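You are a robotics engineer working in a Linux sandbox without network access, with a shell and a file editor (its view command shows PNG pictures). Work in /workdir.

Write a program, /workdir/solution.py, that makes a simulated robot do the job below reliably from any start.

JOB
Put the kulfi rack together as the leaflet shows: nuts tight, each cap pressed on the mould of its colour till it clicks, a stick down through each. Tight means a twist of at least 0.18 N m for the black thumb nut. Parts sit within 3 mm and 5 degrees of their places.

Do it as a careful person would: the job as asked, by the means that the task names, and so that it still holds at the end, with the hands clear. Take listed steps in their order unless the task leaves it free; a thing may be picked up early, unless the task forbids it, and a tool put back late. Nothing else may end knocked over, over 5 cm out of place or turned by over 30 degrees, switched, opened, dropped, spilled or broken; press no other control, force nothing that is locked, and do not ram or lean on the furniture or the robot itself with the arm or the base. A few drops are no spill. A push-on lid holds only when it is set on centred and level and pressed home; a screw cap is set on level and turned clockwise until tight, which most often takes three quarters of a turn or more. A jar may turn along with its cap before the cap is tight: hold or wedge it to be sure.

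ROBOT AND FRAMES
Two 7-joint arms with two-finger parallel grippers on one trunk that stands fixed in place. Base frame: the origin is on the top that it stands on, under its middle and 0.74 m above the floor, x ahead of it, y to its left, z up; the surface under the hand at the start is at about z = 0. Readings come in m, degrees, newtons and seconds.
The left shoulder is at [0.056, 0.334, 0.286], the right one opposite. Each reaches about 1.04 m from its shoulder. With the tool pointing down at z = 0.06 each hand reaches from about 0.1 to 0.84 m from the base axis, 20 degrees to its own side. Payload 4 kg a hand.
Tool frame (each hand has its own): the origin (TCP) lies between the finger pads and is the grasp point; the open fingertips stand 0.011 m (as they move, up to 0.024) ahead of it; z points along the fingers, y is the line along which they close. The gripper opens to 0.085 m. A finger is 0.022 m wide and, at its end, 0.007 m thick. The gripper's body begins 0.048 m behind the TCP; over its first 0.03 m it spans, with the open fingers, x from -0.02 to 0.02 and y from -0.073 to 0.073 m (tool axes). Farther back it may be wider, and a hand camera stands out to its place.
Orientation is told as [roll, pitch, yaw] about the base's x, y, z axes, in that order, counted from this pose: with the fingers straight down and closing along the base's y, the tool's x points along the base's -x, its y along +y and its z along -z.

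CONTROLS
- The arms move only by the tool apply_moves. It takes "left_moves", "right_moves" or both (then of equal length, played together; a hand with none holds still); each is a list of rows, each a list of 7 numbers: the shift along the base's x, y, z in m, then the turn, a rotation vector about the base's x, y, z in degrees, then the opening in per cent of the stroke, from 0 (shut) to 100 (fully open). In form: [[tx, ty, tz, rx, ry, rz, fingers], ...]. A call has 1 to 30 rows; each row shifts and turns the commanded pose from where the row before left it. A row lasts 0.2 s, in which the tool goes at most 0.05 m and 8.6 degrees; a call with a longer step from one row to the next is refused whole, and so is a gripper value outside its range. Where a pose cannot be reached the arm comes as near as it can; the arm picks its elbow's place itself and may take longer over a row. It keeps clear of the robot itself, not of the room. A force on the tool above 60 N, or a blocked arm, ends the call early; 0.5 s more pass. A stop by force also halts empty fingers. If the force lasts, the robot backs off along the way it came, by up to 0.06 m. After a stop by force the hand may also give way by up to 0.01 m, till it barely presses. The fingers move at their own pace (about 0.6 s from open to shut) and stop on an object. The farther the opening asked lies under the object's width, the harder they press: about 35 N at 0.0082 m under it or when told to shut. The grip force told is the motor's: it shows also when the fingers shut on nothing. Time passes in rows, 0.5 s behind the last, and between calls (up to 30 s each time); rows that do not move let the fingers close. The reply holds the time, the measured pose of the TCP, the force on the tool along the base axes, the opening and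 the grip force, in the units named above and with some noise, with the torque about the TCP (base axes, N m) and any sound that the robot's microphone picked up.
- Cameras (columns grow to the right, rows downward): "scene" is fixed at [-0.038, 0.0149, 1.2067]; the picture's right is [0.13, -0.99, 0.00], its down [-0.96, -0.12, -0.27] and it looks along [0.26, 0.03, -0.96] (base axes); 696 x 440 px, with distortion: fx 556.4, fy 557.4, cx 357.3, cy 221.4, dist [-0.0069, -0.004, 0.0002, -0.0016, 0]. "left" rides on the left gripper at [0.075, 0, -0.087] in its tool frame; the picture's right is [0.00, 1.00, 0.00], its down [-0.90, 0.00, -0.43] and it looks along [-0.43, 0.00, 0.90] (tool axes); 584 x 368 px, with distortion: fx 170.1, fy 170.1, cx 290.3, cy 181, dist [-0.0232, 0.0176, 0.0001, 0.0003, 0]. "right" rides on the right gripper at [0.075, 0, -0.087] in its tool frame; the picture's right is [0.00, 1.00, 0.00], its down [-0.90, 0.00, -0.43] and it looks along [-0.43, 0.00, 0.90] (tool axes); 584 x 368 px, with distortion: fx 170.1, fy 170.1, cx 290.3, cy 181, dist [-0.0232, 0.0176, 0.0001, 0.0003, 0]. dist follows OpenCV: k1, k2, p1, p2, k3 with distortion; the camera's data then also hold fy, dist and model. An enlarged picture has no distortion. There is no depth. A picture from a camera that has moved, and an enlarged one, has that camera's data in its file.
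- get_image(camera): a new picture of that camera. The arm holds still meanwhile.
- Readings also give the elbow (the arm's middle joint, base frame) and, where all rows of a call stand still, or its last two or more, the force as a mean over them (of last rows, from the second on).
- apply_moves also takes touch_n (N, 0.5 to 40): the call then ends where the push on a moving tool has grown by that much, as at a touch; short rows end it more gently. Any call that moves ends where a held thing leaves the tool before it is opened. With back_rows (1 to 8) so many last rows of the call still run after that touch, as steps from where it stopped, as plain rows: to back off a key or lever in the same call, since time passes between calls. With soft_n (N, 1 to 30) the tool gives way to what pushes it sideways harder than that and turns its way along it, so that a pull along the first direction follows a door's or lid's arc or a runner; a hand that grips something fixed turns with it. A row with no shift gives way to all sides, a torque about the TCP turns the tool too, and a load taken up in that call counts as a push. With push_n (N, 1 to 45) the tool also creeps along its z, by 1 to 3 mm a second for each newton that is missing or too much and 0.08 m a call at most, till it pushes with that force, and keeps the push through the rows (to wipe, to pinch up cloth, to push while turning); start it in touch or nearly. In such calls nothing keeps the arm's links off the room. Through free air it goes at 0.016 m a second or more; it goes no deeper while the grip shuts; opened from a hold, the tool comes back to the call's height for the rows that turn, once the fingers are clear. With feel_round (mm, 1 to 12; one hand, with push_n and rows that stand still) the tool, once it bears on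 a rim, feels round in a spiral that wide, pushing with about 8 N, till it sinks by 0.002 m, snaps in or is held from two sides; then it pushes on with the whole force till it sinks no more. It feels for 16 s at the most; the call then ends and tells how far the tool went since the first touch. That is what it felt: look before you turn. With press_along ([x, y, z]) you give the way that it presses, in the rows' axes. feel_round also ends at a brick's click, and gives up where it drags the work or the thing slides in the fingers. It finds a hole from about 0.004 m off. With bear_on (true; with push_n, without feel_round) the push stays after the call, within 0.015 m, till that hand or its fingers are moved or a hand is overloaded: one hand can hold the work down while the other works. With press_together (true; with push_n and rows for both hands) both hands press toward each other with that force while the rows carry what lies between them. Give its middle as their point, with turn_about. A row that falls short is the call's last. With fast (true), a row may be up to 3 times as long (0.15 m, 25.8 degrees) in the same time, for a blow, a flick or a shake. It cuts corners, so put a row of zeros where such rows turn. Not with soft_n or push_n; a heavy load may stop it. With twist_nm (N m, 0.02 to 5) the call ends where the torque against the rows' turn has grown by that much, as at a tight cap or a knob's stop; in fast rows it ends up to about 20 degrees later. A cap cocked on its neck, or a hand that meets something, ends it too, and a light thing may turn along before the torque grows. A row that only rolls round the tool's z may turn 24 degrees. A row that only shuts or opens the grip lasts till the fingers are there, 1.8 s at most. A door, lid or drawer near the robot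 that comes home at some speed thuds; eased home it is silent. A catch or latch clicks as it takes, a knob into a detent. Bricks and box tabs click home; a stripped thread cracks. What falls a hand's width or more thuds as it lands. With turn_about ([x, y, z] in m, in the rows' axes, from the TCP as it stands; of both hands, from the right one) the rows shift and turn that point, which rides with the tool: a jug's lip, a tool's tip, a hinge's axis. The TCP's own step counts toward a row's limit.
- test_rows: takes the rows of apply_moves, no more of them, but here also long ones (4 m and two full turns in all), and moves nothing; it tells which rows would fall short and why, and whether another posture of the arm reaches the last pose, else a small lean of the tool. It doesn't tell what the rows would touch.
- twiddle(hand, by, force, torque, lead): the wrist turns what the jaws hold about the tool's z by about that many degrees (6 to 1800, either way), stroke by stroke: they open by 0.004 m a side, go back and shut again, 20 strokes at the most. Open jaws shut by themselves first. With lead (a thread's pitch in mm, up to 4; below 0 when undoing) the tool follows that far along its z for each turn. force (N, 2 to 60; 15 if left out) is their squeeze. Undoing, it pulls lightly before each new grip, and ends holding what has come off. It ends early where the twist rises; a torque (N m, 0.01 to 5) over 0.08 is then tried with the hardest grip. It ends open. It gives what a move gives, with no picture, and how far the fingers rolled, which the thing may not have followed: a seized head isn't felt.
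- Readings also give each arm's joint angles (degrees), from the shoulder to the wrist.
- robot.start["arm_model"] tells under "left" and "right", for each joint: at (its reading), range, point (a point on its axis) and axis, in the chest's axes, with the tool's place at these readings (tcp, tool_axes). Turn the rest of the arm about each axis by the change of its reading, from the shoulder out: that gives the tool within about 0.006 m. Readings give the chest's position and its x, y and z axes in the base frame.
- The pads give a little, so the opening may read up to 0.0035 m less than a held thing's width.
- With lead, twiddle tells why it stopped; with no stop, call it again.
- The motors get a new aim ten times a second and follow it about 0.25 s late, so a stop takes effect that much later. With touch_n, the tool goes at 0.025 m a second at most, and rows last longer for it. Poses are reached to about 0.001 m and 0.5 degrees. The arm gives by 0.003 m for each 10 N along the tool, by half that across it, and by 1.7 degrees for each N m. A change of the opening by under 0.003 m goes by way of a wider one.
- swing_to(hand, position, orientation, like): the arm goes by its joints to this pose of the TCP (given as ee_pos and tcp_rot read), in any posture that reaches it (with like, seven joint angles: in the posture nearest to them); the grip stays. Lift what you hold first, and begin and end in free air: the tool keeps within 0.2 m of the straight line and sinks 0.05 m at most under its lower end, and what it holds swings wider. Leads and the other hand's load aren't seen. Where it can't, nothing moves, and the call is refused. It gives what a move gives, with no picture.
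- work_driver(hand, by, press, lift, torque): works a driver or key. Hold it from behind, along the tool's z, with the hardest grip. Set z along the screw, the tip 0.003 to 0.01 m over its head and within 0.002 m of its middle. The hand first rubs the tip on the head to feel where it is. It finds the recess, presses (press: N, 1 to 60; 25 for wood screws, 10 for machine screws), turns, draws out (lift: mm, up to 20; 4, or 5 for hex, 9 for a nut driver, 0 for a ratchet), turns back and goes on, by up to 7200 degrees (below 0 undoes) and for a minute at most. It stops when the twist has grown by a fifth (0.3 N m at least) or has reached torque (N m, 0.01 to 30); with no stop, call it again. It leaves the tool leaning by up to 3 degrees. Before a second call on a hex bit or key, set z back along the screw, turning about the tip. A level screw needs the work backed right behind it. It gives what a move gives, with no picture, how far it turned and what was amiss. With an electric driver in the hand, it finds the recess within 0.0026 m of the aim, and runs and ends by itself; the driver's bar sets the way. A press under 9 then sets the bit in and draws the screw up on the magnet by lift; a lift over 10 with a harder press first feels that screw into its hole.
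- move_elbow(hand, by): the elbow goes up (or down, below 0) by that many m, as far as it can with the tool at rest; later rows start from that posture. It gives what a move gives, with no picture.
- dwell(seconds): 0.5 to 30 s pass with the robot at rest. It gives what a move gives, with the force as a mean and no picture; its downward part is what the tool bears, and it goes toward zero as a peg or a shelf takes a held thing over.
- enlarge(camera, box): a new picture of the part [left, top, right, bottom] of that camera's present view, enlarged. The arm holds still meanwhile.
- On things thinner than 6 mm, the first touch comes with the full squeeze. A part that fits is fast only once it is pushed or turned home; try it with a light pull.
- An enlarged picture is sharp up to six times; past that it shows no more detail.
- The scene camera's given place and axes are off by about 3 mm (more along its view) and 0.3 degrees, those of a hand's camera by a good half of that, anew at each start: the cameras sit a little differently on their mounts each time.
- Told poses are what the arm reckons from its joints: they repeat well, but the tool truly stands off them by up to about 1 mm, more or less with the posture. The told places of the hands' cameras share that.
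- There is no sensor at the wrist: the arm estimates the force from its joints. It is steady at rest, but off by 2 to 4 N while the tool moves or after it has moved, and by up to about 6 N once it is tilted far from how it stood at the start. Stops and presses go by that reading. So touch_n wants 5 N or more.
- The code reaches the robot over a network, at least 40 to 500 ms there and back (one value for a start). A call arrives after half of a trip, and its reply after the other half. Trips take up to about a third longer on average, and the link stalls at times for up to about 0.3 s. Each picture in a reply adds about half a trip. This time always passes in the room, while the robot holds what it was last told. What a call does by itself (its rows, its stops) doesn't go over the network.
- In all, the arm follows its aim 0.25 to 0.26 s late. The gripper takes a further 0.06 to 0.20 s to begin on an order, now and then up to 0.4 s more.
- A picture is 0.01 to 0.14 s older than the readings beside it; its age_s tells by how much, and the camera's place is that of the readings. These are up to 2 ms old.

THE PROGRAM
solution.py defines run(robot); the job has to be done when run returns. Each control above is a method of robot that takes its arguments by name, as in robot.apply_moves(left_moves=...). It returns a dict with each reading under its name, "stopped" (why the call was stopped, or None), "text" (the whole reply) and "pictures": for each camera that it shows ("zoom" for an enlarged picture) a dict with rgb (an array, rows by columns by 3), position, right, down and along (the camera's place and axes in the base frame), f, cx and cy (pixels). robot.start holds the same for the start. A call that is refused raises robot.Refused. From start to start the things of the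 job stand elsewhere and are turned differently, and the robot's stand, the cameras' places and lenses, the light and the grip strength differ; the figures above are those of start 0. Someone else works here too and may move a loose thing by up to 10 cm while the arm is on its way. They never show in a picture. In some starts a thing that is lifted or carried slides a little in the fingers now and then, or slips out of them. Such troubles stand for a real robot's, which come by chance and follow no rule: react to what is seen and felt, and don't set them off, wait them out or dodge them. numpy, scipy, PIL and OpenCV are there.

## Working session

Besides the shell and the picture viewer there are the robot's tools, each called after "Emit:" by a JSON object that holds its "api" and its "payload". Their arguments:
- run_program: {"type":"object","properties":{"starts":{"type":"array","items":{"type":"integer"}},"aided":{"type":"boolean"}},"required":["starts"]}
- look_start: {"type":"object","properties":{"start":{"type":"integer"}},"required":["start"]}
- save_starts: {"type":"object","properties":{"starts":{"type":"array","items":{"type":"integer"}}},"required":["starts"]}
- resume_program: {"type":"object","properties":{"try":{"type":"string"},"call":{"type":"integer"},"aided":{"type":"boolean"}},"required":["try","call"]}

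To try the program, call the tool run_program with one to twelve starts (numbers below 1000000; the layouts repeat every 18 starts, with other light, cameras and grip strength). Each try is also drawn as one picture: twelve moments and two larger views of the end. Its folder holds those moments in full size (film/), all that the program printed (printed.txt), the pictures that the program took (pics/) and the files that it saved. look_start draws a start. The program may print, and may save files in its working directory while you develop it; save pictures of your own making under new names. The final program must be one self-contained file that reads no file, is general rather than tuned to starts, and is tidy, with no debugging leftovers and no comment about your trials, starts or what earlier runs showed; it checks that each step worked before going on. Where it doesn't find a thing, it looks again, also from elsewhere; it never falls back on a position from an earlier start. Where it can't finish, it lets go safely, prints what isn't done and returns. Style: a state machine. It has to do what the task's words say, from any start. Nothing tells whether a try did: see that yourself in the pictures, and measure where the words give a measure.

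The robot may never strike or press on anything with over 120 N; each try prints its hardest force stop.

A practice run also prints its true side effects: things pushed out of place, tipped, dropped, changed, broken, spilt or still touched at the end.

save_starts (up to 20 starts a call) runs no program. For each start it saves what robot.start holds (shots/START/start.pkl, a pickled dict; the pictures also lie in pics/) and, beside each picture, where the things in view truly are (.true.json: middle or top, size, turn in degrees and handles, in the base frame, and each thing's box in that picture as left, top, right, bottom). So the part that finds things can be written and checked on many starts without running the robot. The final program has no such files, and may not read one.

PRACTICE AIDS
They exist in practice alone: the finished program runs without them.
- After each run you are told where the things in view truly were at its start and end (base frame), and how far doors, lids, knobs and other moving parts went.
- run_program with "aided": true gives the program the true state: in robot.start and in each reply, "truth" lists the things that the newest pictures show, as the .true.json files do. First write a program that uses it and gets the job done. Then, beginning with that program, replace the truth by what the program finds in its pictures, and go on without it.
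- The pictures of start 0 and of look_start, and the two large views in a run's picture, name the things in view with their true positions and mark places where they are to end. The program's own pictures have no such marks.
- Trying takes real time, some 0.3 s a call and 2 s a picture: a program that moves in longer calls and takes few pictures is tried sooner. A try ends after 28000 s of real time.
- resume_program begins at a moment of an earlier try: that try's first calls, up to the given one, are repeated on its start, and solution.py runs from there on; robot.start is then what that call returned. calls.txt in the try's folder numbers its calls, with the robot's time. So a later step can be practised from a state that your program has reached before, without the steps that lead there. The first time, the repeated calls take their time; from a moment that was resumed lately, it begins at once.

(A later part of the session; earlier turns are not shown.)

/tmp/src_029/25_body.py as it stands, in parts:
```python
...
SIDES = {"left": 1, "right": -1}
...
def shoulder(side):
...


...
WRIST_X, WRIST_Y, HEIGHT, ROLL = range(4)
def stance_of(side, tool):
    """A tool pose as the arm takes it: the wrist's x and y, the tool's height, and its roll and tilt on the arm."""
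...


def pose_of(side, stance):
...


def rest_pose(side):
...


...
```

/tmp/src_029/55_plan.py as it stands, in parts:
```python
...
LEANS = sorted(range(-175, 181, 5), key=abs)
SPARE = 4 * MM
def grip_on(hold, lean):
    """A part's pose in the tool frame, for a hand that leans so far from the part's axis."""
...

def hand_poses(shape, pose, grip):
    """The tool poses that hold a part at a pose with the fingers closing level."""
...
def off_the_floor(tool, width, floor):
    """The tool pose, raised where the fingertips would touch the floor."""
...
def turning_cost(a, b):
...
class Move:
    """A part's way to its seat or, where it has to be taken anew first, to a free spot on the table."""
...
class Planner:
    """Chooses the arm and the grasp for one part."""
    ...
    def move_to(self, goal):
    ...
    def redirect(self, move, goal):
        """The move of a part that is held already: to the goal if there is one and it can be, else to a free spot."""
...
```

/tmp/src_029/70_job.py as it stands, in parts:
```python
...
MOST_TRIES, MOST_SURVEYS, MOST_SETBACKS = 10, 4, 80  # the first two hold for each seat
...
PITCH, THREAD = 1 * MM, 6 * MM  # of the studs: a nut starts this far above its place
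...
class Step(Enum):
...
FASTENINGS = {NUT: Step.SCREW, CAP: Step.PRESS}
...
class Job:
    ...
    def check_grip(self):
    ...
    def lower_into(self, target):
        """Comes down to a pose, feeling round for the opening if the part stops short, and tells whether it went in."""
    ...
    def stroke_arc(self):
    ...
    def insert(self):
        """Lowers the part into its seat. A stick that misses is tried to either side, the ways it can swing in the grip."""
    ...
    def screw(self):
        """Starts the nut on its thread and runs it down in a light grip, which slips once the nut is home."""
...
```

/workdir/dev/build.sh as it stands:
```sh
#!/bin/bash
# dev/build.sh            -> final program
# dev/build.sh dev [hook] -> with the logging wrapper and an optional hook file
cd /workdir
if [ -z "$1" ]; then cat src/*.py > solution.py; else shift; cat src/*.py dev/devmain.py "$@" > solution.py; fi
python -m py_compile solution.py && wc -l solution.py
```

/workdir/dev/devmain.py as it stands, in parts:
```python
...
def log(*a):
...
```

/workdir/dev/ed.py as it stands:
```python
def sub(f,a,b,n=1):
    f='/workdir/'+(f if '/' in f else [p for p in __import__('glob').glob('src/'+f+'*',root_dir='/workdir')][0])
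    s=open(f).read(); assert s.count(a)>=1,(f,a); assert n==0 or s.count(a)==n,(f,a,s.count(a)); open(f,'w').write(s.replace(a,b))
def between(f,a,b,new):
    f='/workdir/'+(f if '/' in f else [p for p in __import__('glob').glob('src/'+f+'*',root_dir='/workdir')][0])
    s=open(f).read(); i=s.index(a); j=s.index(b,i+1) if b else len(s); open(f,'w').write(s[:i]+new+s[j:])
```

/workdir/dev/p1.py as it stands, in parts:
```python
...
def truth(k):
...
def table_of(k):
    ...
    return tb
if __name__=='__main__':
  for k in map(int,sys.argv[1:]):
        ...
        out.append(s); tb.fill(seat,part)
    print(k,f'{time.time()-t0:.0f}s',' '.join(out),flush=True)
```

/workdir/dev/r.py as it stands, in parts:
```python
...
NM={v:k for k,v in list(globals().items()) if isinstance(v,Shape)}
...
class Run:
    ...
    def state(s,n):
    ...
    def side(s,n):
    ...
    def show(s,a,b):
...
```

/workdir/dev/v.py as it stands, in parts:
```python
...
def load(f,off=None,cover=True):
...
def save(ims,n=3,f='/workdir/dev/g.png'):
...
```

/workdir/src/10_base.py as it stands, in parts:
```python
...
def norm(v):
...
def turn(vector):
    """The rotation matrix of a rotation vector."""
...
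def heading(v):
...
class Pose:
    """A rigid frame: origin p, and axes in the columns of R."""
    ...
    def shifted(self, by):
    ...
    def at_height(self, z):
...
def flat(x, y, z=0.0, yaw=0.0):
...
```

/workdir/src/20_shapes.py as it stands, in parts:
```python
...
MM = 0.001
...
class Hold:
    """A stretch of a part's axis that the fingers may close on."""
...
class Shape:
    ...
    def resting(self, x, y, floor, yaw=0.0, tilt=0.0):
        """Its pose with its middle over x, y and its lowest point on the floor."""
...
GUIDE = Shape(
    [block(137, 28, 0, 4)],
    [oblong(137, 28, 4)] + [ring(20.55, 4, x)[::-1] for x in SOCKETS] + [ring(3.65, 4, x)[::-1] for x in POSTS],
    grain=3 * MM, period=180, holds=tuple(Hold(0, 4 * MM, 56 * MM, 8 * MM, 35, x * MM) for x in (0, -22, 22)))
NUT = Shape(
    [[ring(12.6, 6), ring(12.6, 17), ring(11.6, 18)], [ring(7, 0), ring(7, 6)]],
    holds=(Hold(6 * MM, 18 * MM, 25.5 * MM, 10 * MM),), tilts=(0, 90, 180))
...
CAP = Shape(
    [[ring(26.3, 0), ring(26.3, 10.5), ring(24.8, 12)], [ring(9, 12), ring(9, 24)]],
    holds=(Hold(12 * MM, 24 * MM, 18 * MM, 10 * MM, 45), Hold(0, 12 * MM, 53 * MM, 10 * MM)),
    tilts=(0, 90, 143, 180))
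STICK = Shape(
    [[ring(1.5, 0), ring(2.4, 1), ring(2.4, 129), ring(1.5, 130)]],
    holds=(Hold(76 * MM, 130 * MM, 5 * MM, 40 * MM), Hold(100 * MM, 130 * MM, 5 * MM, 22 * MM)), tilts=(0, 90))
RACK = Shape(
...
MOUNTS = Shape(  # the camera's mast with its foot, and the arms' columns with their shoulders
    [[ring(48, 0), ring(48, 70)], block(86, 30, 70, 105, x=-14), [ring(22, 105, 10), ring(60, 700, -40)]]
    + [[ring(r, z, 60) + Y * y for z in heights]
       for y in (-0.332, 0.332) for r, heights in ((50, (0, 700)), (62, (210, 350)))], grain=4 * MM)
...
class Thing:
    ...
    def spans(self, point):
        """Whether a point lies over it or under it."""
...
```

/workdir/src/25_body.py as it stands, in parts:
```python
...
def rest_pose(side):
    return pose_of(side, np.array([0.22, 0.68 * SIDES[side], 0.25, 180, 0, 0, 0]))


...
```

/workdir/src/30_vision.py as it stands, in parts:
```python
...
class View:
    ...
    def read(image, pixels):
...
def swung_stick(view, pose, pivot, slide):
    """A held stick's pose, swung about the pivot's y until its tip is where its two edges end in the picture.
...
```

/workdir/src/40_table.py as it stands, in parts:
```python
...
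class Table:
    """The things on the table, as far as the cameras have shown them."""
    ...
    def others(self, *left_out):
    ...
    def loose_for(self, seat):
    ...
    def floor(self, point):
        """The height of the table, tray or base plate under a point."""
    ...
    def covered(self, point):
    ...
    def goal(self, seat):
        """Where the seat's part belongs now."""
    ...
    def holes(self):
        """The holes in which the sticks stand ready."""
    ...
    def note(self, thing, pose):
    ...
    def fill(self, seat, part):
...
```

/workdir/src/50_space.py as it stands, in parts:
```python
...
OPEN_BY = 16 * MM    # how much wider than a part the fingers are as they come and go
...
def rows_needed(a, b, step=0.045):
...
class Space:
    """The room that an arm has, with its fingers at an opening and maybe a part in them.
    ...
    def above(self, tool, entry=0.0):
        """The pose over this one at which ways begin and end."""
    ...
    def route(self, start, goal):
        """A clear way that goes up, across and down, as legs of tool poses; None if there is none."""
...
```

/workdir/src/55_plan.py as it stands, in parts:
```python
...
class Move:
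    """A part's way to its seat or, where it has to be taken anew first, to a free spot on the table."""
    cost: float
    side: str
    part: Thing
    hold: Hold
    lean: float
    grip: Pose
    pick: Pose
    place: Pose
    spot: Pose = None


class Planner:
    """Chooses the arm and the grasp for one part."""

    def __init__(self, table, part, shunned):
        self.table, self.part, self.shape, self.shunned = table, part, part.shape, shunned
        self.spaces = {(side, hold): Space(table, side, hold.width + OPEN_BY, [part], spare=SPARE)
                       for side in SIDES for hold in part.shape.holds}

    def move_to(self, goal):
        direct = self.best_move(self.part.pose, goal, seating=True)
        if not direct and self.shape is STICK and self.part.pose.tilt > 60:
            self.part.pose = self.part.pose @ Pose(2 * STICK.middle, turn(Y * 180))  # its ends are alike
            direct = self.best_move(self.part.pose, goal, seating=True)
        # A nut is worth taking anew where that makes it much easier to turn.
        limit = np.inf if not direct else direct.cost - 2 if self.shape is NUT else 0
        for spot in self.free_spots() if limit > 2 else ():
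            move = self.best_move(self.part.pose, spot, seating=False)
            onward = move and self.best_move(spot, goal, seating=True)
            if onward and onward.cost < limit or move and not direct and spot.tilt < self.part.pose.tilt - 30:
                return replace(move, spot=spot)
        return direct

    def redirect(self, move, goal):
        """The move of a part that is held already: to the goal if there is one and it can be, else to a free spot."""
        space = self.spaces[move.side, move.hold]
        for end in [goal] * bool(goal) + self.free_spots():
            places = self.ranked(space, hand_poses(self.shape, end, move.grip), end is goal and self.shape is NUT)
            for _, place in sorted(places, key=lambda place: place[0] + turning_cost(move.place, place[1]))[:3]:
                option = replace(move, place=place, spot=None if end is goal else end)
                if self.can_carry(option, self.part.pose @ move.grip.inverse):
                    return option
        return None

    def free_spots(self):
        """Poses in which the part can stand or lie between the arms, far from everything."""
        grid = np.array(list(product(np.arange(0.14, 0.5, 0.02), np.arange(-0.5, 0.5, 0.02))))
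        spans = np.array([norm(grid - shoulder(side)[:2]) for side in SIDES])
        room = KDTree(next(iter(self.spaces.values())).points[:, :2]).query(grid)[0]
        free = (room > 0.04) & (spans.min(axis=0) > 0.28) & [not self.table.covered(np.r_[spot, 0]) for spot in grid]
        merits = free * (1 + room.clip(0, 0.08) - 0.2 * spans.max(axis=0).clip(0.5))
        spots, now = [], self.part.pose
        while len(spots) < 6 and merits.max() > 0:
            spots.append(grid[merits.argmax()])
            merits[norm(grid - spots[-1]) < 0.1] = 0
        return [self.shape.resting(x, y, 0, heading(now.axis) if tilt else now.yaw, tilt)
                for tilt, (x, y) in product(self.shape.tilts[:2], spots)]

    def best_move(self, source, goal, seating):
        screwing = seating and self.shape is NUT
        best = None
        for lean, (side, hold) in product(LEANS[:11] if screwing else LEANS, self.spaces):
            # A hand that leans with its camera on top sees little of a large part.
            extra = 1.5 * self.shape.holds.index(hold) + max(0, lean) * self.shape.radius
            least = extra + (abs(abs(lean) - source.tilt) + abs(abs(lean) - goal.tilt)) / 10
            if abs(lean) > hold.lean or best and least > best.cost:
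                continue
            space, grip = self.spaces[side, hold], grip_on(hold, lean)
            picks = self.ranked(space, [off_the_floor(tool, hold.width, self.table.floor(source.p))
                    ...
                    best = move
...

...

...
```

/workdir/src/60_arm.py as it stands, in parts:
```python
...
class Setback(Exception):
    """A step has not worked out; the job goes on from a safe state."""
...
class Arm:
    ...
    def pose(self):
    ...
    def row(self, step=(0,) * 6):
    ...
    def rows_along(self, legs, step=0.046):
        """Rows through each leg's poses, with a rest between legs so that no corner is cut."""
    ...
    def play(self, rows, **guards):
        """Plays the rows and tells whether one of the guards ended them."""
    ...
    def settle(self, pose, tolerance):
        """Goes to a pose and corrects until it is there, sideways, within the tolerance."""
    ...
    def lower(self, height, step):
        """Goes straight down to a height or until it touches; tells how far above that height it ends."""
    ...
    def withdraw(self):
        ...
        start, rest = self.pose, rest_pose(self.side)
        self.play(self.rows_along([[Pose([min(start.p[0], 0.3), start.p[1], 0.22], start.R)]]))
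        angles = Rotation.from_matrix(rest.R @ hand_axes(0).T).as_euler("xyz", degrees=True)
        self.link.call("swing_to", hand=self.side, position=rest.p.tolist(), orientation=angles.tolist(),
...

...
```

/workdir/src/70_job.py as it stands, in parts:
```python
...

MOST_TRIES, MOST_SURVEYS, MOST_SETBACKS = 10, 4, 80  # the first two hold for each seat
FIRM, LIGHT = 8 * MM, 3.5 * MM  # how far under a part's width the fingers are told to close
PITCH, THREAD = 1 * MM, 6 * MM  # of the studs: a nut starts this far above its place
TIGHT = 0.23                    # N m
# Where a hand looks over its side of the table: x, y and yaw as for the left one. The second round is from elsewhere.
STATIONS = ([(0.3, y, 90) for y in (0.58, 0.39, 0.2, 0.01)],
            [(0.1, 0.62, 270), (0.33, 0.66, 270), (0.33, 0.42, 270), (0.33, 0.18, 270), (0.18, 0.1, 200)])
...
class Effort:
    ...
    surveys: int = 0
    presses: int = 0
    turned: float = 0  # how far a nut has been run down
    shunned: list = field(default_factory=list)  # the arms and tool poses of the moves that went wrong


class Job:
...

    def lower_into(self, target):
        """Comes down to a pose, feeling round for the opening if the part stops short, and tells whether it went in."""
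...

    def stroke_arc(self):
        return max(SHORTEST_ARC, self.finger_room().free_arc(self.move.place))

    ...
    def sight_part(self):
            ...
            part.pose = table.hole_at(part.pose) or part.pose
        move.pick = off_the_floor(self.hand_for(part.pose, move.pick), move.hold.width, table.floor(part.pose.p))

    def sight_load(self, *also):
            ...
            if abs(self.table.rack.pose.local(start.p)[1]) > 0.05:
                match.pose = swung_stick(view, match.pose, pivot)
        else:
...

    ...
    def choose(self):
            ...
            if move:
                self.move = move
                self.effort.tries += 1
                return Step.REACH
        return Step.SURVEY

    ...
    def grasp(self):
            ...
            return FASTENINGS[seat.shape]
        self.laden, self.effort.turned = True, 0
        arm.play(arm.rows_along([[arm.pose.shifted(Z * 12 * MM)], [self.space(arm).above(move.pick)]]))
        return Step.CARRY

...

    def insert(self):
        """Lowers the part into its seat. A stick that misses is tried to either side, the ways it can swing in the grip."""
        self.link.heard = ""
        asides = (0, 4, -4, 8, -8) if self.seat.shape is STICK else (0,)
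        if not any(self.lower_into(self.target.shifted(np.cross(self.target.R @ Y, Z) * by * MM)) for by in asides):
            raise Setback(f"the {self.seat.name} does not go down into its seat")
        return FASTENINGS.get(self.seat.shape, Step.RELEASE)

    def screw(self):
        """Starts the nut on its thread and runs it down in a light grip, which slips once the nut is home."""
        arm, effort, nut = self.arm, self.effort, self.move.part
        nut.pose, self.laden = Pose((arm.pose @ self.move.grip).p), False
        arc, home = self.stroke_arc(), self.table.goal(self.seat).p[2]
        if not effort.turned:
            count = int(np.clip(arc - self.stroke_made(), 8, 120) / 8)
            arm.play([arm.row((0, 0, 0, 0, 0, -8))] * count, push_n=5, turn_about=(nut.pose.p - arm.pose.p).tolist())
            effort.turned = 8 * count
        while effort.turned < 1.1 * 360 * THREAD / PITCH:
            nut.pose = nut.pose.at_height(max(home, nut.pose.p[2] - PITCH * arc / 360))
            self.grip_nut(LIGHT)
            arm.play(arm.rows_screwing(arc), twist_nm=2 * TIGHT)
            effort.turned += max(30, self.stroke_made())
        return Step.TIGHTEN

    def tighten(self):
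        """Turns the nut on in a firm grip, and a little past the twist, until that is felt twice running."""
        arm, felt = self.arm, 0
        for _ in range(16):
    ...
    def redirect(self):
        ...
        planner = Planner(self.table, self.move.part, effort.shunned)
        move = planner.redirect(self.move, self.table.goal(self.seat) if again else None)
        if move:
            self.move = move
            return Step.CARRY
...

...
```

```bash
cd /workdir && cat > /tmp/e2.py <<'E'
exec(open('/workdir/dev/ed.py').read())
sub('25','np.array([0.22, 0.68 * SIDES[side], 0.25, 180, 0, 0, 0]))\n','''np.array([0.22, 0.68 * SIDES[side], 0.23, 180, 0, 0, 0]))


def tucked_pose(side, tool):
    """The upright pose near the shoulder to which the hand can draw back from a pose."""
    stance, sign = stance_of(side, tool), SIDES[side]
    bearing = sign * max(-50, sign * heading(stance[:3] - shoulder(side)))
    x, y, _ = shoulder(side) + turn(Z * bearing) @ X * 0.28
    return pose_of(side, np.array([x, y, 0.215, stance[ROLL], 0, 0, 0]))
''')
sub('60','''        self.play(self.rows_along([[Pose([min(start.p[0], 0.3), start.p[1], 0.22], start.R)]]))
''','''        self.play(self.rows_along([[start.at_height(max(start.p[2], 0.2))], [tucked_pose(self.side, start)]]))
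''')
sub('70','MOST_TRIES, MOST_SURVEYS, MOST_SETBACKS = 10, 4, 80','MOST_TRIES, MOST_SURVEYS, MOST_SETBACKS = 16, 4, 80')
sub('70','''TIGHT = 0.23                    # N m
''','''TIGHT = 0.23                    # N m
SLIDE = 20 * MM                 # how far a stick may have slid down in the fingers unnoticed
''')
sub('70','''    presses: int = 0
''','''    presses: int = 0
    misses: int = 0    # how often the part has missed its seat since it was taken
''')
between('70','    def lower_into(self, target):','    def stroke_arc(self):','')
between('70','    def insert(self):','    def screw(self):','''    def insert(self):
        """Lowers the part into its seat, feeling round for the opening if it stops short."""
        arm, move, seat, target = self.arm, self.move, self.seat, self.target
        if seat.shape is STICK:
            # One that keeps missing is tried to either side, the ways it can swing in the grip.
            target = target.shifted(np.cross(target.R @ Y, Z) * (0, 0, 4, -4, 7, -7)[self.effort.misses % 6] * MM)
        self.link.heard = ""
        arm.settle(target.shifted(Z * (seat.entry + 3 * MM)), 0.35 * MM if seat.shape in (GUIDE, NUT) else 0.6 * MM)
        self.check_grip()
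        home = target.p[2] + THREAD * (seat.shape is NUT)
        allowed = max(2.5 * MM, seat.entry / 5, 5 * MM * (seat.shape is CAP))
        if seat.entry > 0.02:
            arm.lower(home + 6 * MM, 4.5 * MM)
        for spiral in (0,) if seat.shape is STICK else (0, 0, 3):
            if spiral:
                arm.play([arm.row()] * 2, push_n=8, feel_round=spiral, press_along=[0, 0, -1])
            arm.lower(home - 2.5 * MM, 1.5 * MM)
            if self.clicked or arm.pose.p[2] - home < allowed:
                return FASTENINGS.get(seat.shape, Step.RELEASE)
        self.effort.misses += 1
        if seat.shape is STICK:
            # Its tip stands on the cap, which tells how far it has slid.
            slid = (arm.pose @ move.grip).p[2] - seat.on.part.pose(2 * CAP.middle)[2]
            move.grip = move.grip @ Pose(-Z * max(0, slid))
        raise Setback(f"the {seat.name} does not go down into its seat")

''')
sub('70','swung_stick(view, match.pose, pivot)','swung_stick(view, match.pose, pivot, 0 if self.effort.misses else SLIDE)')
sub('70','        self.laden, self.effort.turned = True, 0\n','        self.laden, self.effort.turned, self.effort.misses = True, 0, 0\n')
sub('70','''        move = planner.redirect(self.move, self.table.goal(self.seat) if again else None)
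        if move:
''','''        move = planner.redirect(self.move, self.table.goal(self.seat) if again else None)
        if move and effort.tries < MOST_TRIES + 3:
''')
E
python /tmp/e2.py && dev/build.sh dev && cat > dev/mktables.py <<'E'
exec(open('/workdir/dev/r.py').read())
out={}
for d in sorted(glob.glob('/workdir/runs/*/rec.pkl')):
    name=d.split('/')[-2]; k=int(name.split('start')[1])%18
    try:
        r=Run(name); n=[x[0] for x in r.states if x[1]=='choose'][0]; tb=r.state(n)['table']
        if any(s.part for s in tb.seats): continue
        L=[(NM[t.shape],t.look,t.pose.p,t.pose.R) for t in tb.things if t.found]
        if len(L)>=len(out.get(k,[])): out[k]=L
    except Exception as e: print(name,e)
print({k:len(v) for k,v in out.items()}); pickle.dump(out,open('/workdir/dev/tables.pkl','wb'))
E
OMP_NUM_THREADS=1 python dev/mktables.py
```

```text
1822 solution.py
019_start8 list index out of range
020_start8 list index out of range
021_start8 list index out of range
022_start8 list index out of range
024_start4 list index out of range
025_start4 list index out of range
{14: 19, 8: 19, 1: 19, 10: 19, 13: 19, 2: 19, 3: 19, 7: 19, 0: 19, 11: 18, 15: 18, 16: 18, 4: 19, 5: 19, 6: 19, 9: 19, 12: 19, 17: 19}
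```

```bash
cd /workdir
cat > /tmp/e3.py <<'E'
exec(open('/workdir/dev/ed.py').read())
between('dev/p1.py','def table_of(k):',"if __name__","""def table_of(k):
    tb=Table()
    for nm,look,p,R in pickle.load(open('/workdir/dev/tables.pkl','rb'))[k]:
        th=[x for x in tb.things if NM[x.shape]==nm and x.look==look and not x.found][0]; th.pose=Pose(p,R); th.found=True
    for t in truth(k):
        if 'nut' in t['name'] and all(norm(n.pose.p[:2]-t['centre'][:2])>.05 for n in tb.groups[-1] if n.found):
            for n in tb.groups[-1]:
                if not n.found: tb.note(n,flat(*t['centre'][:2],t['foot_top_z'][0]))
    return tb
""")
E
python /tmp/e3.py; cat > dev/p2.py <<'E'
# planner on random fallen parts: p2.py kind seed0 n
import sys; A=sys.argv[1:]; sys.argv=sys.argv[:1]
exec(open('/workdir/dev/p1.py').read())
def fp(p): return f"{np.round(p.p*1000)} yaw {p.yaw:.0f} tilt {p.tilt:.0f}"
def case(kind,seed):
    rng=np.random.default_rng(seed); k=int(rng.integers(18)); tb=table_of(k)
    idx=rng.choice([i for i,s in enumerate(tb.seats) if NM[s.shape]==kind])
    for i,seat in enumerate(tb.seats):
        goal=tb.goal(seat); part=sorted(tb.loose_for(seat),key=lambda p:norm(p.pose.p-goal.p))[0]
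        if i==idx: break
        tb.fill(seat,part)
    sh=part.shape; P=np.vstack([MOUNTS.skin]+[t.pose(t.shape.skin) for t in tb.others(part)]); tree=KDTree(P[P[:,2]<.1,:2])
    while 1:
        c=part.pose.p+(goal.p-part.pose.p)*np.clip(rng.uniform(-.3,1.2),0,1)+rng.normal(0,.05,3)
        pose=sh.resting(c[0],c[1],tb.floor(c),rng.uniform(0,360) if not sh.period else part.pose.yaw+rng.normal(0,25),rng.choice(sh.tilts[sh is STICK:]))
        if tree.query(pose(sh.skin)[:,:2])[0].min()>.002 and not tb.rack.spans(c) and not tb.groups[0][0].spans(c) and c[0]>0: break
    part.pose=pose; return k,tb,seat,part
def solve(tb,seat,part):
    s=''; goal=tb.goal(seat)
    for _ in range(5):
        m=Planner(tb,part,[]).move_to(goal)
        if not m: return False,s+' NONE'
        s+=f" {m.side[0]}{m.lean}:{180-m.pick.tilt:.0f}/{180-m.place.tilt:.0f}c{m.cost:.0f}"
        if not m.spot: return True,s
        part.pose=m.spot; s+=f'>t{m.spot.tilt:.0f}'
    return False,s+' LOOP'
def plot(tb,part,pose):
    im=np.full((400,640,3),255,np.uint8); px=lambda P:np.c_[320-P[:,1]*450,370-P[:,0]*450].astype(int)
    for u in px(np.vstack([MOUNTS.skin]+[t.pose(t.shape.skin) for t in tb.others(part)])): cv2.circle(im,tuple(map(int,u)),0,(90,90,90))
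    for u in px(pose(part.shape.skin)): cv2.circle(im,tuple(map(int,u)),1,(255,0,0),-1)
    return im
if __name__=='__main__' and A:
    ims=[]
    for seed in (range(int(A[1]),int(A[1])+int(A[2])) if A[1]!='l' else map(int,A[2:])):
        k,tb,seat,part=case(A[0],seed); t0=time.time(); p0=part.pose; ok,s=solve(tb,seat,part)
        print(A[0],seed,'L',k,np.round(p0(part.shape.middle)[:2]*1e3),f'h{heading(p0.axis):.0f} t{p0.tilt:.0f}',s,f'{time.time()-t0:.0f}s',flush=True)
        if not ok: ims.append(cv2.putText(plot(tb,part,p0),f'{seed} {seat.name}',(5,20),0,.6,(0,0,255)))
    if ims: save(ims[:9],3,f'/workdir/dev/g_{A[0]}.png')
E
(OMP_NUM_THREADS=1 timeout 550 python dev/p2.py STICK 0 30 > /tmp/a.txt 2>&1 & OMP_NUM_THREADS=1 timeout 550 python dev/p2.py MOULD 0 30 > /tmp/b.txt 2>&1; wait; cat /tmp/a.txt /tmp/b.txt)
```

```text
STICK 0 L 15 [ 314. -371.] h-15 t90  NONE 8s
STICK 1 L 8 [ 283. -153.] h88 t90  NONE 8s
STICK 2 L 15 [ 203. -171.] h-23 t90  l-75:15/75c10>t0 l0:0/0c0 6s
STICK 3 L 14 [ 264. -126.] h-92 t90  r-90:0/90c12 1s
STICK 4 L 13 [ 414. -235.] h-106 t90  NONE 15s
STICK 5 L 12 [288. -67.] h-103 t90  NONE 11s
STICK 6 L 8 [ 447. -156.] h67 t90  l-65:25/65c15 3s
STICK 7 L 17 [ 265. -360.] h179 t90  NONE 6s
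STICK 8 L 12 [ 405. -134.] h87 t90  r-70:20/70c14 2s
STICK 9 L 7 [ 456. -474.] h96 t90  r-75:15/75c14 2s
STICK 10 L 13 [ 291. -228.] h-74 t90  NONE 9s
STICK 11 L 2 [ 355. -359.] h-109 t90  NONE 9s
STICK 12 L 11 [ 175. -234.] h-34 t90  l-80:10/80c11>t0 r0:0/0c0 7s
Traceback (most recent call last):
  File "/workdir/dev/p2.py", line 35, in <module>
    k,tb,seat,part=case(A[0],seed); t0=time.time(); p0=part.pose; ok,s=solve(tb,seat,part)
                   ~~~~^^^^^^^^^^^
  File "/workdir/dev/p2.py", line 9, in case
    goal=tb.goal(seat); part=sorted(tb.loose_for(seat),key=lambda p:norm(p.pose.p-goal.p))[0]
                             ~~~~~~~~~~~~~~~~~~~~~~~~~~~~~~~~~~~~~~~~~~~~~~~~~~~~~~~~~~~~~^^^
IndexError: list index out of range
MOULD 0 L 15 [465. 206.] h-31 t82  r-70:12/70c12 1s
MOULD 1 L 8 [ 255. -138.] h48 t82  l-85:3/3c1>t82 l40:42/40c12 8s
MOULD 2 L 15 [287. 252.] h-98 t180  r-125:55/43c12>t82 l50:32/50c13>t0 r0:0/0c0 36s
MOULD 3 L 14 [324. 128.] h156 t82  r-55:27/55c10 2s
MOULD 4 L 13 [383. 186.] h-15 t180  NONE 74s
MOULD 5 L 12 [201. 102.] h157 t180  NONE 53s
MOULD 6 L 8 [ 138. -122.] h119 t180  NONE 39s
MOULD 7 L 17 [ 99. 109.] h-2 t180  r135:45/53c18>t82 NONE 38s
MOULD 8 L 12 [439. 479.] h92 t82  l-65:17/65c10 1s
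MOULD 9 L 7 [185.  -9.] h-30 t180  r140:40/58c18>t82 r-65:17/65c11 51s
MOULD 10 L 13 [330. 228.] h110 t180  r-125:55/43c13>t82 l-85:3/3c1>t82 r-50:32/50c11 61s
MOULD 11 L 2 [321. 183.] h-35 t180  NONE 53s
MOULD 12 L 11 [363. 121.] h169 t180  NONE 39s
MOULD 13 L 16 [168. -55.] h0 t0  l0:0/0c1 1s
MOULD 14 L 2 [ 81. -89.] h0 t0  r-5:5/5c1 2s
MOULD 15 L 16 [386. 245.] h-56 t180  r-125:55/43c12>t82 r-90:8/8c3>t82 l45:37/45c12 44s
MOULD 16 L 9 [118. 163.] h0 t0  r0:0/0c0 1s
MOULD 17 L 13 [282. 215.] h139 t180  r-120:60/38c15>t82 l-60:22/60c9>t0 r0:0/0c0 30s
MOULD 18 L 16 [362. 240.] h-95 t82  r-45:37/45c10 1s
```

```bash
cd /workdir && OMP_NUM_THREADS=1 timeout 550 python dev/p2.py STICK l 0 1 4 5 7 10 11 >/dev/null; python - <<'E'
import pickle
T=pickle.load(open('/workdir/dev/tables.pkl','rb'))
for k in (11,15,16): print(k,[n+':'+l[:2] for n,l,p,R in T[k]])
E
```

```text
11 ['LEAFLET:br', 'BASE:br', 'GUIDE:br', 'BLACK_TRAY:da', 'BROWN_TRAY:da', 'CAP:pi', 'MOULD:pi', 'CAP:gr', 'MOULD:gr', 'CAP:or', 'MOULD:or', 'CAP:bl', 'MOULD:bl', 'STICK:ba', 'STICK:ba', 'STICK:ba', 'STICK:ba', 'NUT:bl']
15 ['LEAFLET:br', 'BASE:br', 'GUIDE:br', 'BLACK_TRAY:da', 'BROWN_TRAY:da', 'CAP:pi', 'MOULD:pi', 'CAP:gr', 'MOULD:gr', 'CAP:or', 'MOULD:or', 'CAP:bl', 'MOULD:bl', 'STICK:ba', 'STICK:ba', 'STICK:ba', 'NUT:bl', 'NUT:bl']
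16 ['LEAFLET:br', 'BASE:br', 'GUIDE:br', 'BLACK_TRAY:da', 'BROWN_TRAY:da', 'CAP:pi', 'MOULD:pi', 'CAP:gr', 'MOULD:gr', 'CAP:or', 'MOULD:or', 'CAP:bl', 'MOULD:bl', 'STICK:ba', 'STICK:ba', 'STICK:ba', 'NUT:bl', 'NUT:bl']
```

View /workdir/dev/g_STICK.png

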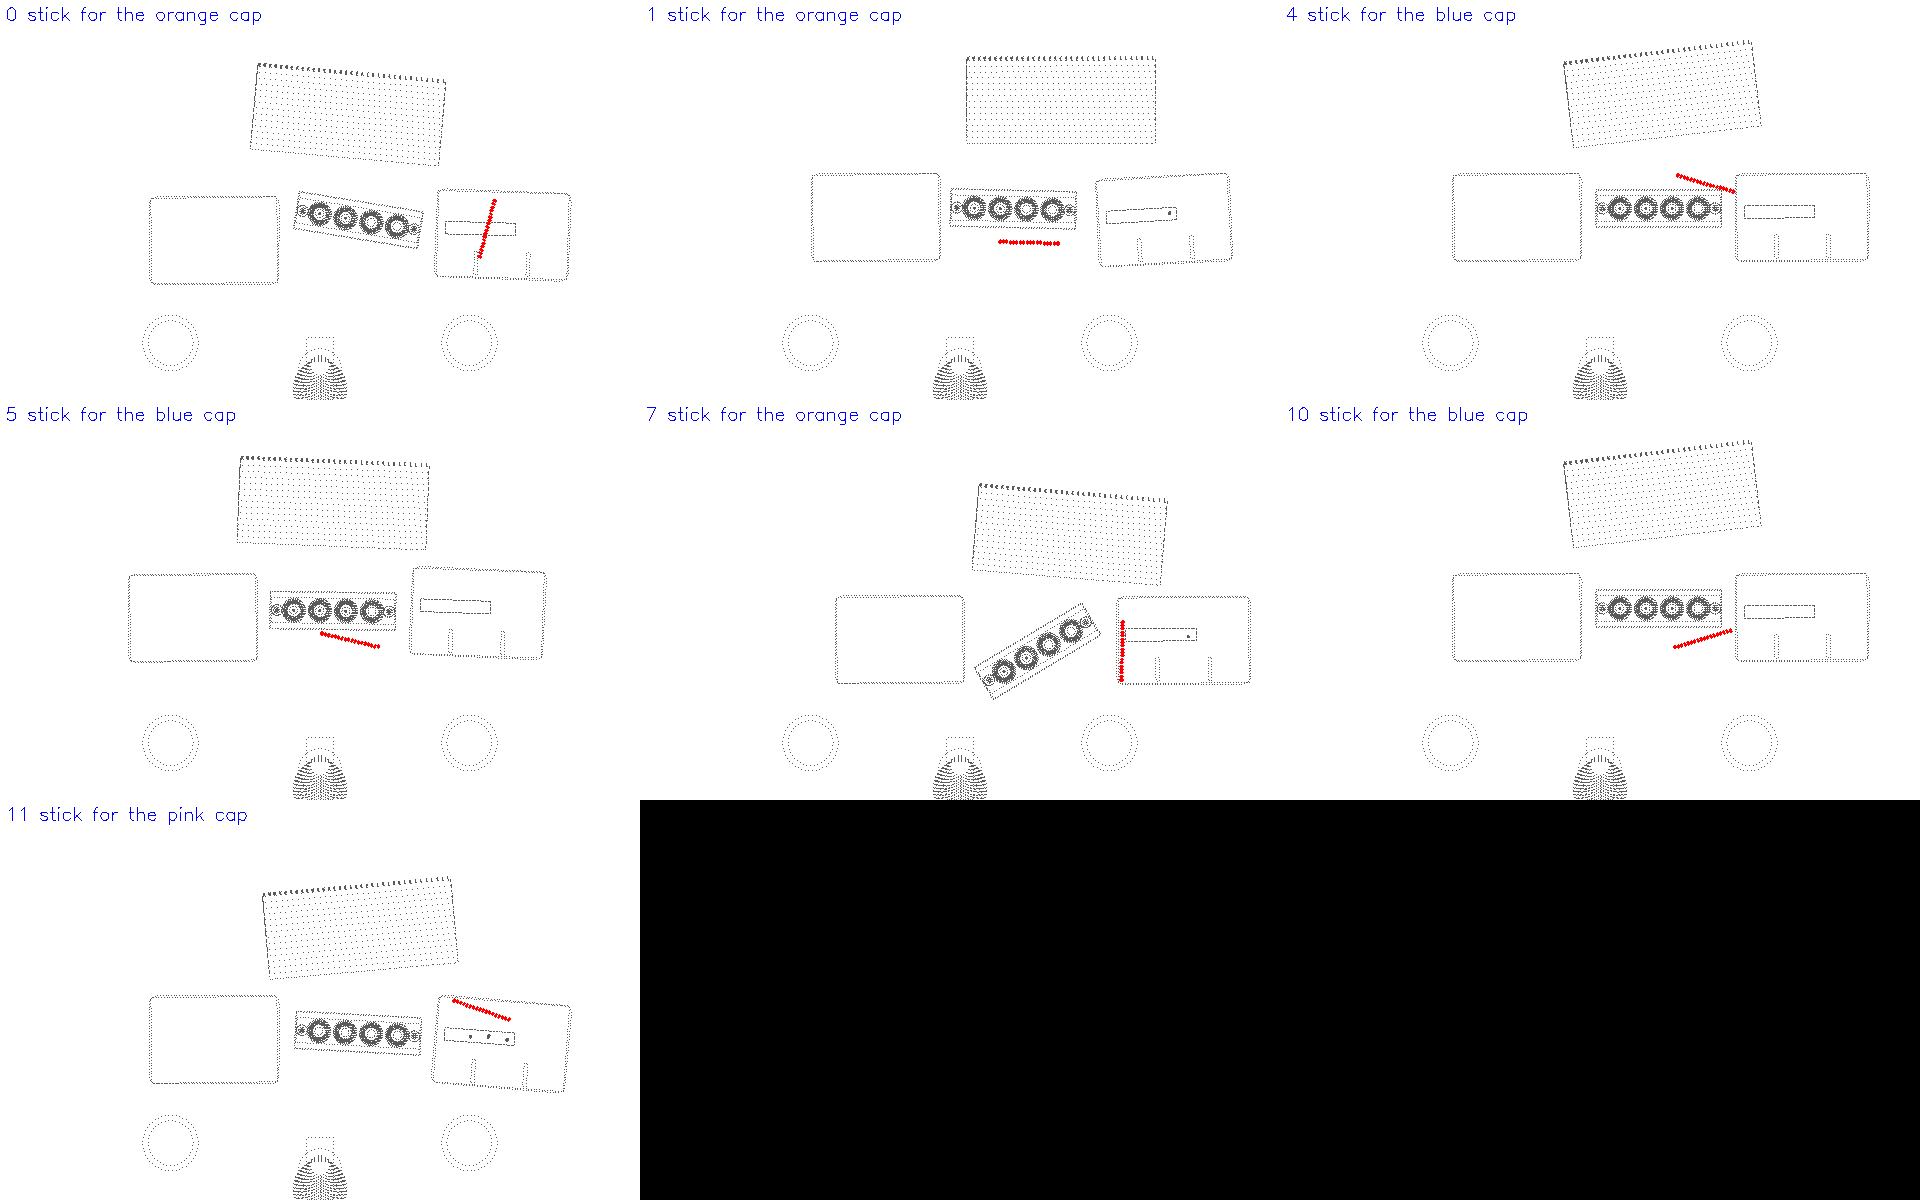

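```bash
cd /workdir && cat > /tmp/a.py <<'E'
exec(open('/workdir/dev/r.py').read())
r=Run('029_start11')
for n in (565,662,775):
    for t in r.truth(n):
        if 'stick' in t['name'] and t.get('tilt',0)>10: print(n,t)
print(r.calls[554][2]['text'][-600:]); r.show(552,556)
for d in sorted(glob.glob('/workdir/runs/02[3-9]*/log.txt')):
    L=open(d).read().split('\n')
    for i,l in enumerate(L):
        if 'SETBACK' in l and ('not in the fingers' in l or 'left the' in l or 'leaves' in l or 'held' in l): print(d[14:26],L[i-1][:260],'|',l[:120])
E
OMP_NUM_THREADS=1 python /tmp/a.py
```

```text
565 {'name': 'bamboo stick', 'centre': [0.132, -0.182, 0.002], 'size': [0.005, 0.005, 0.13], 'yaw': -31.0, 'tilt': 90, 'foot_top_z': [0.0, 0.005]}
662 {'name': 'bamboo stick', 'centre': [0.418, 0.159, 0.002], 'size': [0.005, 0.005, 0.13], 'yaw': 107.0, 'tilt': 90, 'foot_top_z': [-0.001, 0.006]}
662 {'name': 'bamboo stick', 'centre': [0.244, -0.116, 0.057], 'size': [0.005, 0.005, 0.13], 'yaw': -109.0, 'tilt': 31, 'foot_top_z': [-0.001, 0.115]}
775 {'name': 'bamboo stick', 'centre': [0.285, -0.108, 0.077], 'size': [0.005, 0.005, 0.13], 'yaw': -143.0, 'tilt': 180, 'foot_top_z': [0.012, 0.142]}
775 {'name': 'bamboo stick', 'centre': [0.207, -0.114, 0.002], 'size': [0.005, 0.005, 0.13], 'yaw': -28.0, 'tilt': 90, 'foot_top_z': [-0.001, 0.006]}

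left_gripper_force: 0.0
left_joint angles: [-49.4, 14.1, 20.4, 102.2, -5.3, 64.7, 5.9]
left_elbow: [0.1241, 0.413, 0.693]
right_ee_pos: [0.193, -0.0993, 0.2415]
right_tcp_rot: [0.5, -14.7, -131.7]
right_contact_force: [-2.2, -0.7, 1.7]
right_ft_torque: [0.32, -0.4, 0.01]
right_width: 0.0
right_gripper_force: 27.1
right_joint angles: [31.0, 12.4, -31.7, 109.6, 3.4, 74.2, -15.9]
right_elbow: [0.138, -0.2909, 0.6971]
right joints allow a turn about the tool's z of: [160.0, -270.0]
chest position: [0.0001, 0.0001, 0.2856]
chest axes: [[1.0, 0.0, 0.0], [0.0, 1.0, 0.0], [0.0, 0.0, 1.0]]
heard: thud
552 r 4 [-0.4  0.  96.3] [0. 0. 0.] 0 -> [ 257.  -377.5  215.8] yaw -154.5 tilt 165.0 [-10   3  -7 124   8  66  24] F [-0.9, 1.2, 0.4] 0.0048 
553 r 7 [ 27.  273.4  26.6] [-0. -1. 23.] 0 -> [ 283.8 -103.6  241.9] yaw -131.6 tilt 165.3 [ 25  19 -28 101   8  77  -7] F [-1.3, -0.1, 0.9] 0.0048 
554 r 3 [-89.9   5.2  -0.5] [ 0. -0.  0.] 0 -> [193.  -99.3 241.5] yaw -131.6 tilt 165.3 [ 31  12 -32 110   3  74 -16] F [-2.2, -0.7, 1.7] 0.0 ['heard: thud']
555 r 1 [0. 0. 0.] [0. 0. 0.] 25 -> [193.4 -99.3 241.4] yaw -131.6 tilt 165.3 [ 31  12 -32 110   3  74 -16] F [-1.5, -0.6, 1.6] 0.0209 ['heard: thud']
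556 r 1 [0. 0. 0.] [0. 0. 0.] 25 -> [193.4 -99.3 241.4] yaw -131.6 tilt 165.3 [ 31  12 -32 110   3  74 -16] F [-1.5, -0.4, 1.2] 0.0209 
028_start16/ [821s #411] CARRY orange cap |   !! SETBACK the orange cap is not in the fingers {'left': [-55.7, 14.0, 12.3, 101.8, -3.1, 64.9, 3.8], 'right': [44.1, 
028_start4/l     #512 apply_moves {'twist_nm': 0.46} -> [ 148.6 -255.1   85.9] yaw -178.1 tilt 179.8 F [1.4, 0.4, 0.7] w 0.0252 g 0.0 q3 -27.7 heard None stop stopped in row 2 (left hand): the held thing left the tool; the commanded pose is now the measured one |   !! SETBACK the left arm was stopped: stopped in row 2 (left hand): the held thing left the tool; the commanded pose is
029_start11/     #554 apply_moves {} -> [193.  -99.3 241.5] yaw -131.6 tilt 165.3 F [-2.2, -0.7, 1.7] w 0.0 g 27.1 q3 -31.7 heard thud stop  |   !! SETBACK the stick for the green cap is not in the fingers {'left': [-49.4, 14.1, 20.4, 102.2, -5.3, 64.7, 5.9], 'ri
029_start17/ [785s #490] CARRY stick for the orange cap |   !! SETBACK the stick for the orange cap is not in the fingers {'left': [-41.0, 14.8, 31.1, 102.2, -8.2, 65.4, 9.2], 'r
```

```bash
cd /workdir && cat > /tmp/e4.py <<'E'
exec(open('/workdir/dev/ed.py').read())
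sub('20','''    holds=(Hold(76 * MM, 130 * MM, 5 * MM, 40 * MM), Hold(100 * MM, 130 * MM, 5 * MM, 22 * MM)), tilts=(0, 90))''',
'''    holds=tuple(Hold(low * MM, 130 * MM, 5 * MM, bite * MM) for low, bite in ((76, 40), (110, 20), (0, 75))),
    tilts=(0, 90))''')
between('55','class Planner:',None,'''class Planner:
    """Chooses the arm and the grasp for one part."""

    def __init__(self, table, part, shunned):
        self.table, self.part, self.shape, self.shunned = table, part, part.shape, shunned
        self.spaces = {(side, hold): Space(table, side, hold.width + OPEN_BY, [part], spare=SPARE)
                       for side in SIDES for hold in part.shape.holds}
        self.grasps = lru_cache(None)(self.grasps)

    def move_to(self, goal):
        """The move to the goal, else to a spot from where there is one, else to one where the part is more upright."""
        now = self.part.pose
        best = self.best_move(now, goal, seating=True)
        # A nut is worth taking anew where that makes it much easier to turn.
        limit = np.inf if not best else best.cost - 2 if self.shape is NUT else 0
        for spot in self.free_spots() if limit > 2 else ():
            move = self.best_move(now, spot, seating=False)
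            onward = move and self.best_move(spot, goal, seating=True)
            if onward and onward.cost < limit:
                return move
            if spot.tilt < now.tilt - 30:
                best = best or move
        return best

    def redirect(self, move, goal):
        """The move of a part that is held already: to the goal if there is one and it can be, else to a free spot."""
        space = self.spaces[move.side, move.hold]
        for end in [goal] * bool(goal and not move.spot) + self.free_spots():
            places = self.ranked(space, hand_poses(self.shape, end, move.grip), end is goal and self.shape is NUT)
            for _, place in sorted(places, key=lambda place: place[0] + turning_cost(move.place, place[1]))[:3]:
                option = replace(move, place=place, spot=None if end is goal else end)
                if self.can_carry(option, self.part.pose @ move.grip.inverse):
                    return option
        return None

    def free_spots(self):
        """Poses in which the part can stand, or else lie, between the arms and far from everything."""
        shape = self.shape
        grid = np.array(list(product(np.arange(0.14, 0.5, 0.02), np.arange(-0.5, 0.5, 0.02))))
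        spans = np.array([norm(grid - shoulder(side)[:2]) for side in SIDES])
        things = KDTree(next(iter(self.spaces.values())).points[:, :2])
        room = things.query(grid)[0]
        free = (room > 0.04) & (spans.min(axis=0) > 0.28) & [not self.table.covered(np.r_[spot, 0]) for spot in grid]
        merits = free * (1 + room.clip(0, 0.06 + shape.radius) - 0.2 * spans.max(axis=0).clip(0.5))
        spots = []
        while len(spots) < 6 and merits.max() > 0:
            spots.append(grid[merits.argmax()])
            merits[norm(grid - spots[-1]) < 0.1] = 0
        poses = [shape.resting(x, y, 0, yaw, tilt) for tilt, (x, y) in product(shape.tilts[shape is STICK:2], spots)
                 for yaw in range(0, 360 if tilt else shape.period or 1, 45)]
        return [pose for pose in poses if things.query(pose(shape.skin)[:, :2])[0].min() > 0.015]

    def best_move(self, source, goal, seating):
        screwing = seating and self.shape is NUT
        sources = [source]
        if self.shape is STICK and source.tilt > 30:
            sources.append(source @ Pose(2 * STICK.middle, turn(Y * 180)))  # its ends are alike
        best = None
        for lean, (side, hold), source in product(LEANS[:11] if screwing else LEANS, self.spaces, sources):
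            # A hand that leans with its camera on top sees little of a large part, and soon nothing of the seat.
            extra = 1.5 * self.shape.holds.index(hold) + max(0, lean) * self.shape.radius
            least = extra + (abs(abs(lean) - source.tilt) + abs(abs(lean) - goal.tilt)) / 10
            if abs(lean) > hold.lean or seating and lean > 20 or best and least > best.cost:
                continue
            space, picks = self.spaces[side, hold], self.grasps(side, hold, lean, source, False)
            moves = [Move(extra + a + b + turning_cost(pick, place), side, self.part, hold, lean, grip_on(hold, lean),
                          source, pick, place, None if seating else goal)
                     for a, pick in picks for b, place in self.grasps(side, hold, lean, goal, screwing)]
            for move in sorted(moves, key=lambda move: move.cost)[:2 if best else 4]:
                if ((not best or move.cost < best.cost) and self.can_carry(move, move.pick)
                        and space.route(rest_pose(side), space.above(move.pick)) is not None):
                    best = move
        return best

    def grasps(self, side, hold, lean, pose, screwing):
        tools = hand_poses(self.shape, pose, grip_on(hold, lean))
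        return self.ranked(self.spaces[side, hold],
                           [off_the_floor(tool, hold.width, self.table.floor(tool.p)) for tool in tools], screwing)

    def ranked(self, space, tools, screwing):
        """The tool poses that the arm can take, each with its cost."""
        costs = []
        for tool in tools:
            cost = space.cost(tool, screwing)
            if cost < np.inf:
                cost += sum(0.4 + 2 * (rows_needed(tool, bad) < 3) for side, bad in self.shunned if side == space.side)
                costs.append((cost, tool))
        return costs

    def can_carry(self, move, start):
        laden = Space(self.table, move.side, move.hold.width, [self.part], (self.shape, move.grip), SPARE)
        return laden.route(laden.above(start), laden.above(move.place)) is not None
''')
sub('55','''    grip: Pose
    pick: Pose
''','''    grip: Pose
    source: Pose
    pick: Pose
''')
sub('70','''                self.move = move
                self.effort.tries += 1
''','''                self.move, part.pose = move, move.source
                self.effort.tries += 1
''')
sub('70','table.floor(part.pose.p))','table.floor(move.pick.p))')
sub('dev/p1.py',"    for t in truth(k):\n        if 'nut' in t['name'] and all","    for s,h in zip(tb.groups[-2],tb.holes()): tb.note(s,h)\n    for t in truth(k):\n        if 'nut' in t['name'] and all")
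E
python /tmp/e4.py && dev/build.sh dev && (OMP_NUM_THREADS=1 timeout 560 python dev/p2.py STICK 0 40 > /tmp/a.txt 2>&1 & OMP_NUM_THREADS=1 timeout 560 python dev/p1.py 2 4 5 6 9 11 15 16 17 3 > /tmp/b.txt 2>&1; wait; cat /tmp/a.txt /tmp/b.txt)
```

```text
1835 solution.py
STICK 0 L 15 [ 411. -276.] h-77 t90  r-80:10/80c12 2s
STICK 1 L 8 [ 283. -153.] h88 t90  NONE 26s
STICK 2 L 15 [ 201. -171.] h-23 t90  l-90:0/0c2>t90 r-90:0/90c10 12s
STICK 3 L 14 [ 263. -126.] h-92 t90  l-75:15/75c10 2s
STICK 4 L 13 [ 414. -235.] h-106 t90  NONE 41s
STICK 5 L 12 [ 347. -400.] h-105 t90  r-80:10/80c11 1s
STICK 6 L 8 [ 447. -156.] h67 t90  l-65:25/65c15 3s
STICK 7 L 17 [ 264. -362.] h179 t90  NONE 18s
STICK 8 L 12 [ 405. -133.] h87 t90  r-70:20/70c13 1s
STICK 9 L 7 [ 454. -473.] h96 t90  r-75:15/75c15 1s
STICK 10 L 13 [ 291. -228.] h-74 t90  NONE 25s
STICK 11 L 2 [ 355. -358.] h-109 t90  l-130:40/40c16>t90 l-80:10/80c10 7s
STICK 12 L 11 [ 175. -234.] h-34 t90  l90:0/0c10>t90 r-40:50/40c11 12s
STICK 13 L 16 [ 398. -232.] h-144 t90  r-90:0/90c10 2s
STICK 14 L 2 [ 308. -510.] h167 t90  r-90:0/0c3>t90 r-85:5/85c11 8s
STICK 15 L 16 [ 415. -107.] h-159 t90  l-90:0/0c2>t90 r-90:0/90c11 8s
STICK 16 L 9 [246.  -1.] h-153 t90  r-75:15/75c10 2s
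STICK 17 L 13 [ 324. -522.] h139 t90  r-90:0/0c5>t90 r-85:5/85c11 9s
STICK 18 L 16 [ 364. -205.] h-157 t90  l-50:40/50c13 3s
STICK 19 L 10 [471. -21.] h-104 t90  NONE 44s
STICK 20 L 16 [ 410. -241.] h26 t90  r-85:5/85c11 3s
STICK 21 L 5 [184.  -9.] h-7 t90  r-85:5/85c11 2s
STICK 22 L 13 [ 458. -334.] h-73 t90  r-75:15/75c11 2s
STICK 23 L 0 [344. -98.] h-78 t90  l-70:20/70c10 1s
STICK 24 L 6 [ 311. -354.] h73 t90  r-120:30/30c12>t90 r-40:50/40c10 6s
STICK 25 L 9 [433.  89.] h-38 t90  r-65:25/65c12 2s
STICK 26 L 15 [230. -19.] h166 t90  r-90:0/90c10 4s
STICK 27 L 0 [ 364. -393.] h157 t90  l-65:25/65c14 1s
STICK 28 L 11 [ 305. -425.] h-95 t90  r-85:5/85c13 3s
STICK 29 L 16 [ 346. -204.] h7 t90  l-90:0/90c12 5s
STICK 30 L 1 [308. -56.] h-48 t90  l-90:0/90c10 2s
STICK 31 L 9 [ 315. -271.] h-82 t90  r-85:5/85c16 1s
STICK 32 L 15 [279. -17.] h98 t90  r70:20/20c14>t90 l-85:5/85c11 10s
STICK 33 L 15 [ 365. -409.] h-82 t90  r-80:10/80c12 1s
STICK 34 L 1 [280. -69.] h163 t90  l-85:5/85c10 3s
STICK 35 L 1 [297.  27.] h91 t90  NONE 34s
STICK 36 L 6 [ 188. -270.] h-29 t90  l90:0/0c13>t90 l-80:10/80c10 10s
STICK 37 L 2 [ 411. -120.] h-93 t90  r-75:15/75c10 1s
STICK 38 L 4 [ 293. -166.] h-80 t90  l-75:15/75c10 2s
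STICK 39 L 17 [ 395. -497.] h-85 t90  r-115:25/25c10>t90 r-55:35/55c10 6s
2 26s G:r30/9 N:r0/1a210 N:r0/1a210 M:l0/0 M:l0/0 M:r0/0 M:r0/0 C:r10/3 C:r0/1 C:l15/4 C:l0/1 S:r0/1 S:r0/1 S:r0/1 S:r0/1
4 55s G:r25/8 N:r0/1a210 N:r0/0>l15/12a90 M:r0/0 M:l0/1 M:l0/0 M:l10/4 C:l0/0 C:r0/1 C:l15/4 C:l0/1 S:r0/1 S:r0/1 S:r10/2 S:r15/4
5 21s G:r25/8 N:l0/2a210 N:r0/2a210 M:l0/0 M:r0/1 M:r0/0 M:l0/0 C:l0/0 C:r10/5 C:l0/0 C:l0/0 S:r0/1 S:r0/1 S:r0/0 S:r0/0
6 33s G:r30/10 N:l15/6>r0/1a210 N:r0/3a210 M:r20/5 M:r0/0 M:r0/2 M:l0/1 C:l5/1 C:l0/0 C:r0/0 C:r0/1 S:l0/2 S:r10/3 S:r10/3 S:r5/2
9 52s G:l5/6 N:r0/1a210 N:r0/5a120 M:l0/1 M:l25/6 M:r0/0 M:l0/1 C:l0/0 C:r10/4 C:r0/1 C:r0/0 S:r0/0 S:r0/0 S:r0/0 S:r0/0
11 49s G:r25/8 N:r5/5>r0/1a210 N:r40/9>l0/2a210 M:l0/0 M:l0/0 M:r10/3 M:l0/1 C:r0/0 C:l30/7 C:r0/1 C:r0/1 S:r10/3 S:r10/3 S:r5/2 S:r5/1
15 36s G:r25/8 N:r0/1a210 N:r40/9>r0/1a210 M:r0/1 M:l0/1 M:l0/1 M:l0/1 C:r20/5 C:l5/2 C:l30/8 C:r0/0 S:r0/0 S:r0/0 S:r0/1 S:r0/0
16 34s G:r5/6 N:l20/6>r0/1a210 N:r0/1>l0/2a210 M:l0/1 M:r0/2 M:l0/1 M:l0/1 C:l0/0 C:l0/0 C:r0/0 C:l0/1 S:r0/0 S:r0/0 S:r0/1 S:r0/0
17 22s G:r10/7 N:r0/3a210 N:r0/1a210 M:l0/0 M:r0/2 M:r0/1 M:l0/1 C:r15/4 C:r0/0 C:l0/1 C:r0/1 S:r0/1 S:r0/1 S:r0/1 S:r0/0
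3 36s G:l0/3 N:l0/3a210 N:l0/3a210 M:l30/7 M:l5/2 M:r5/3 M:l5/2 C:l0/1 C:r5/4 C:l0/0 C:l0/1 S:l0/0 S:l0/0 S:l0/0 S:l0/0
```

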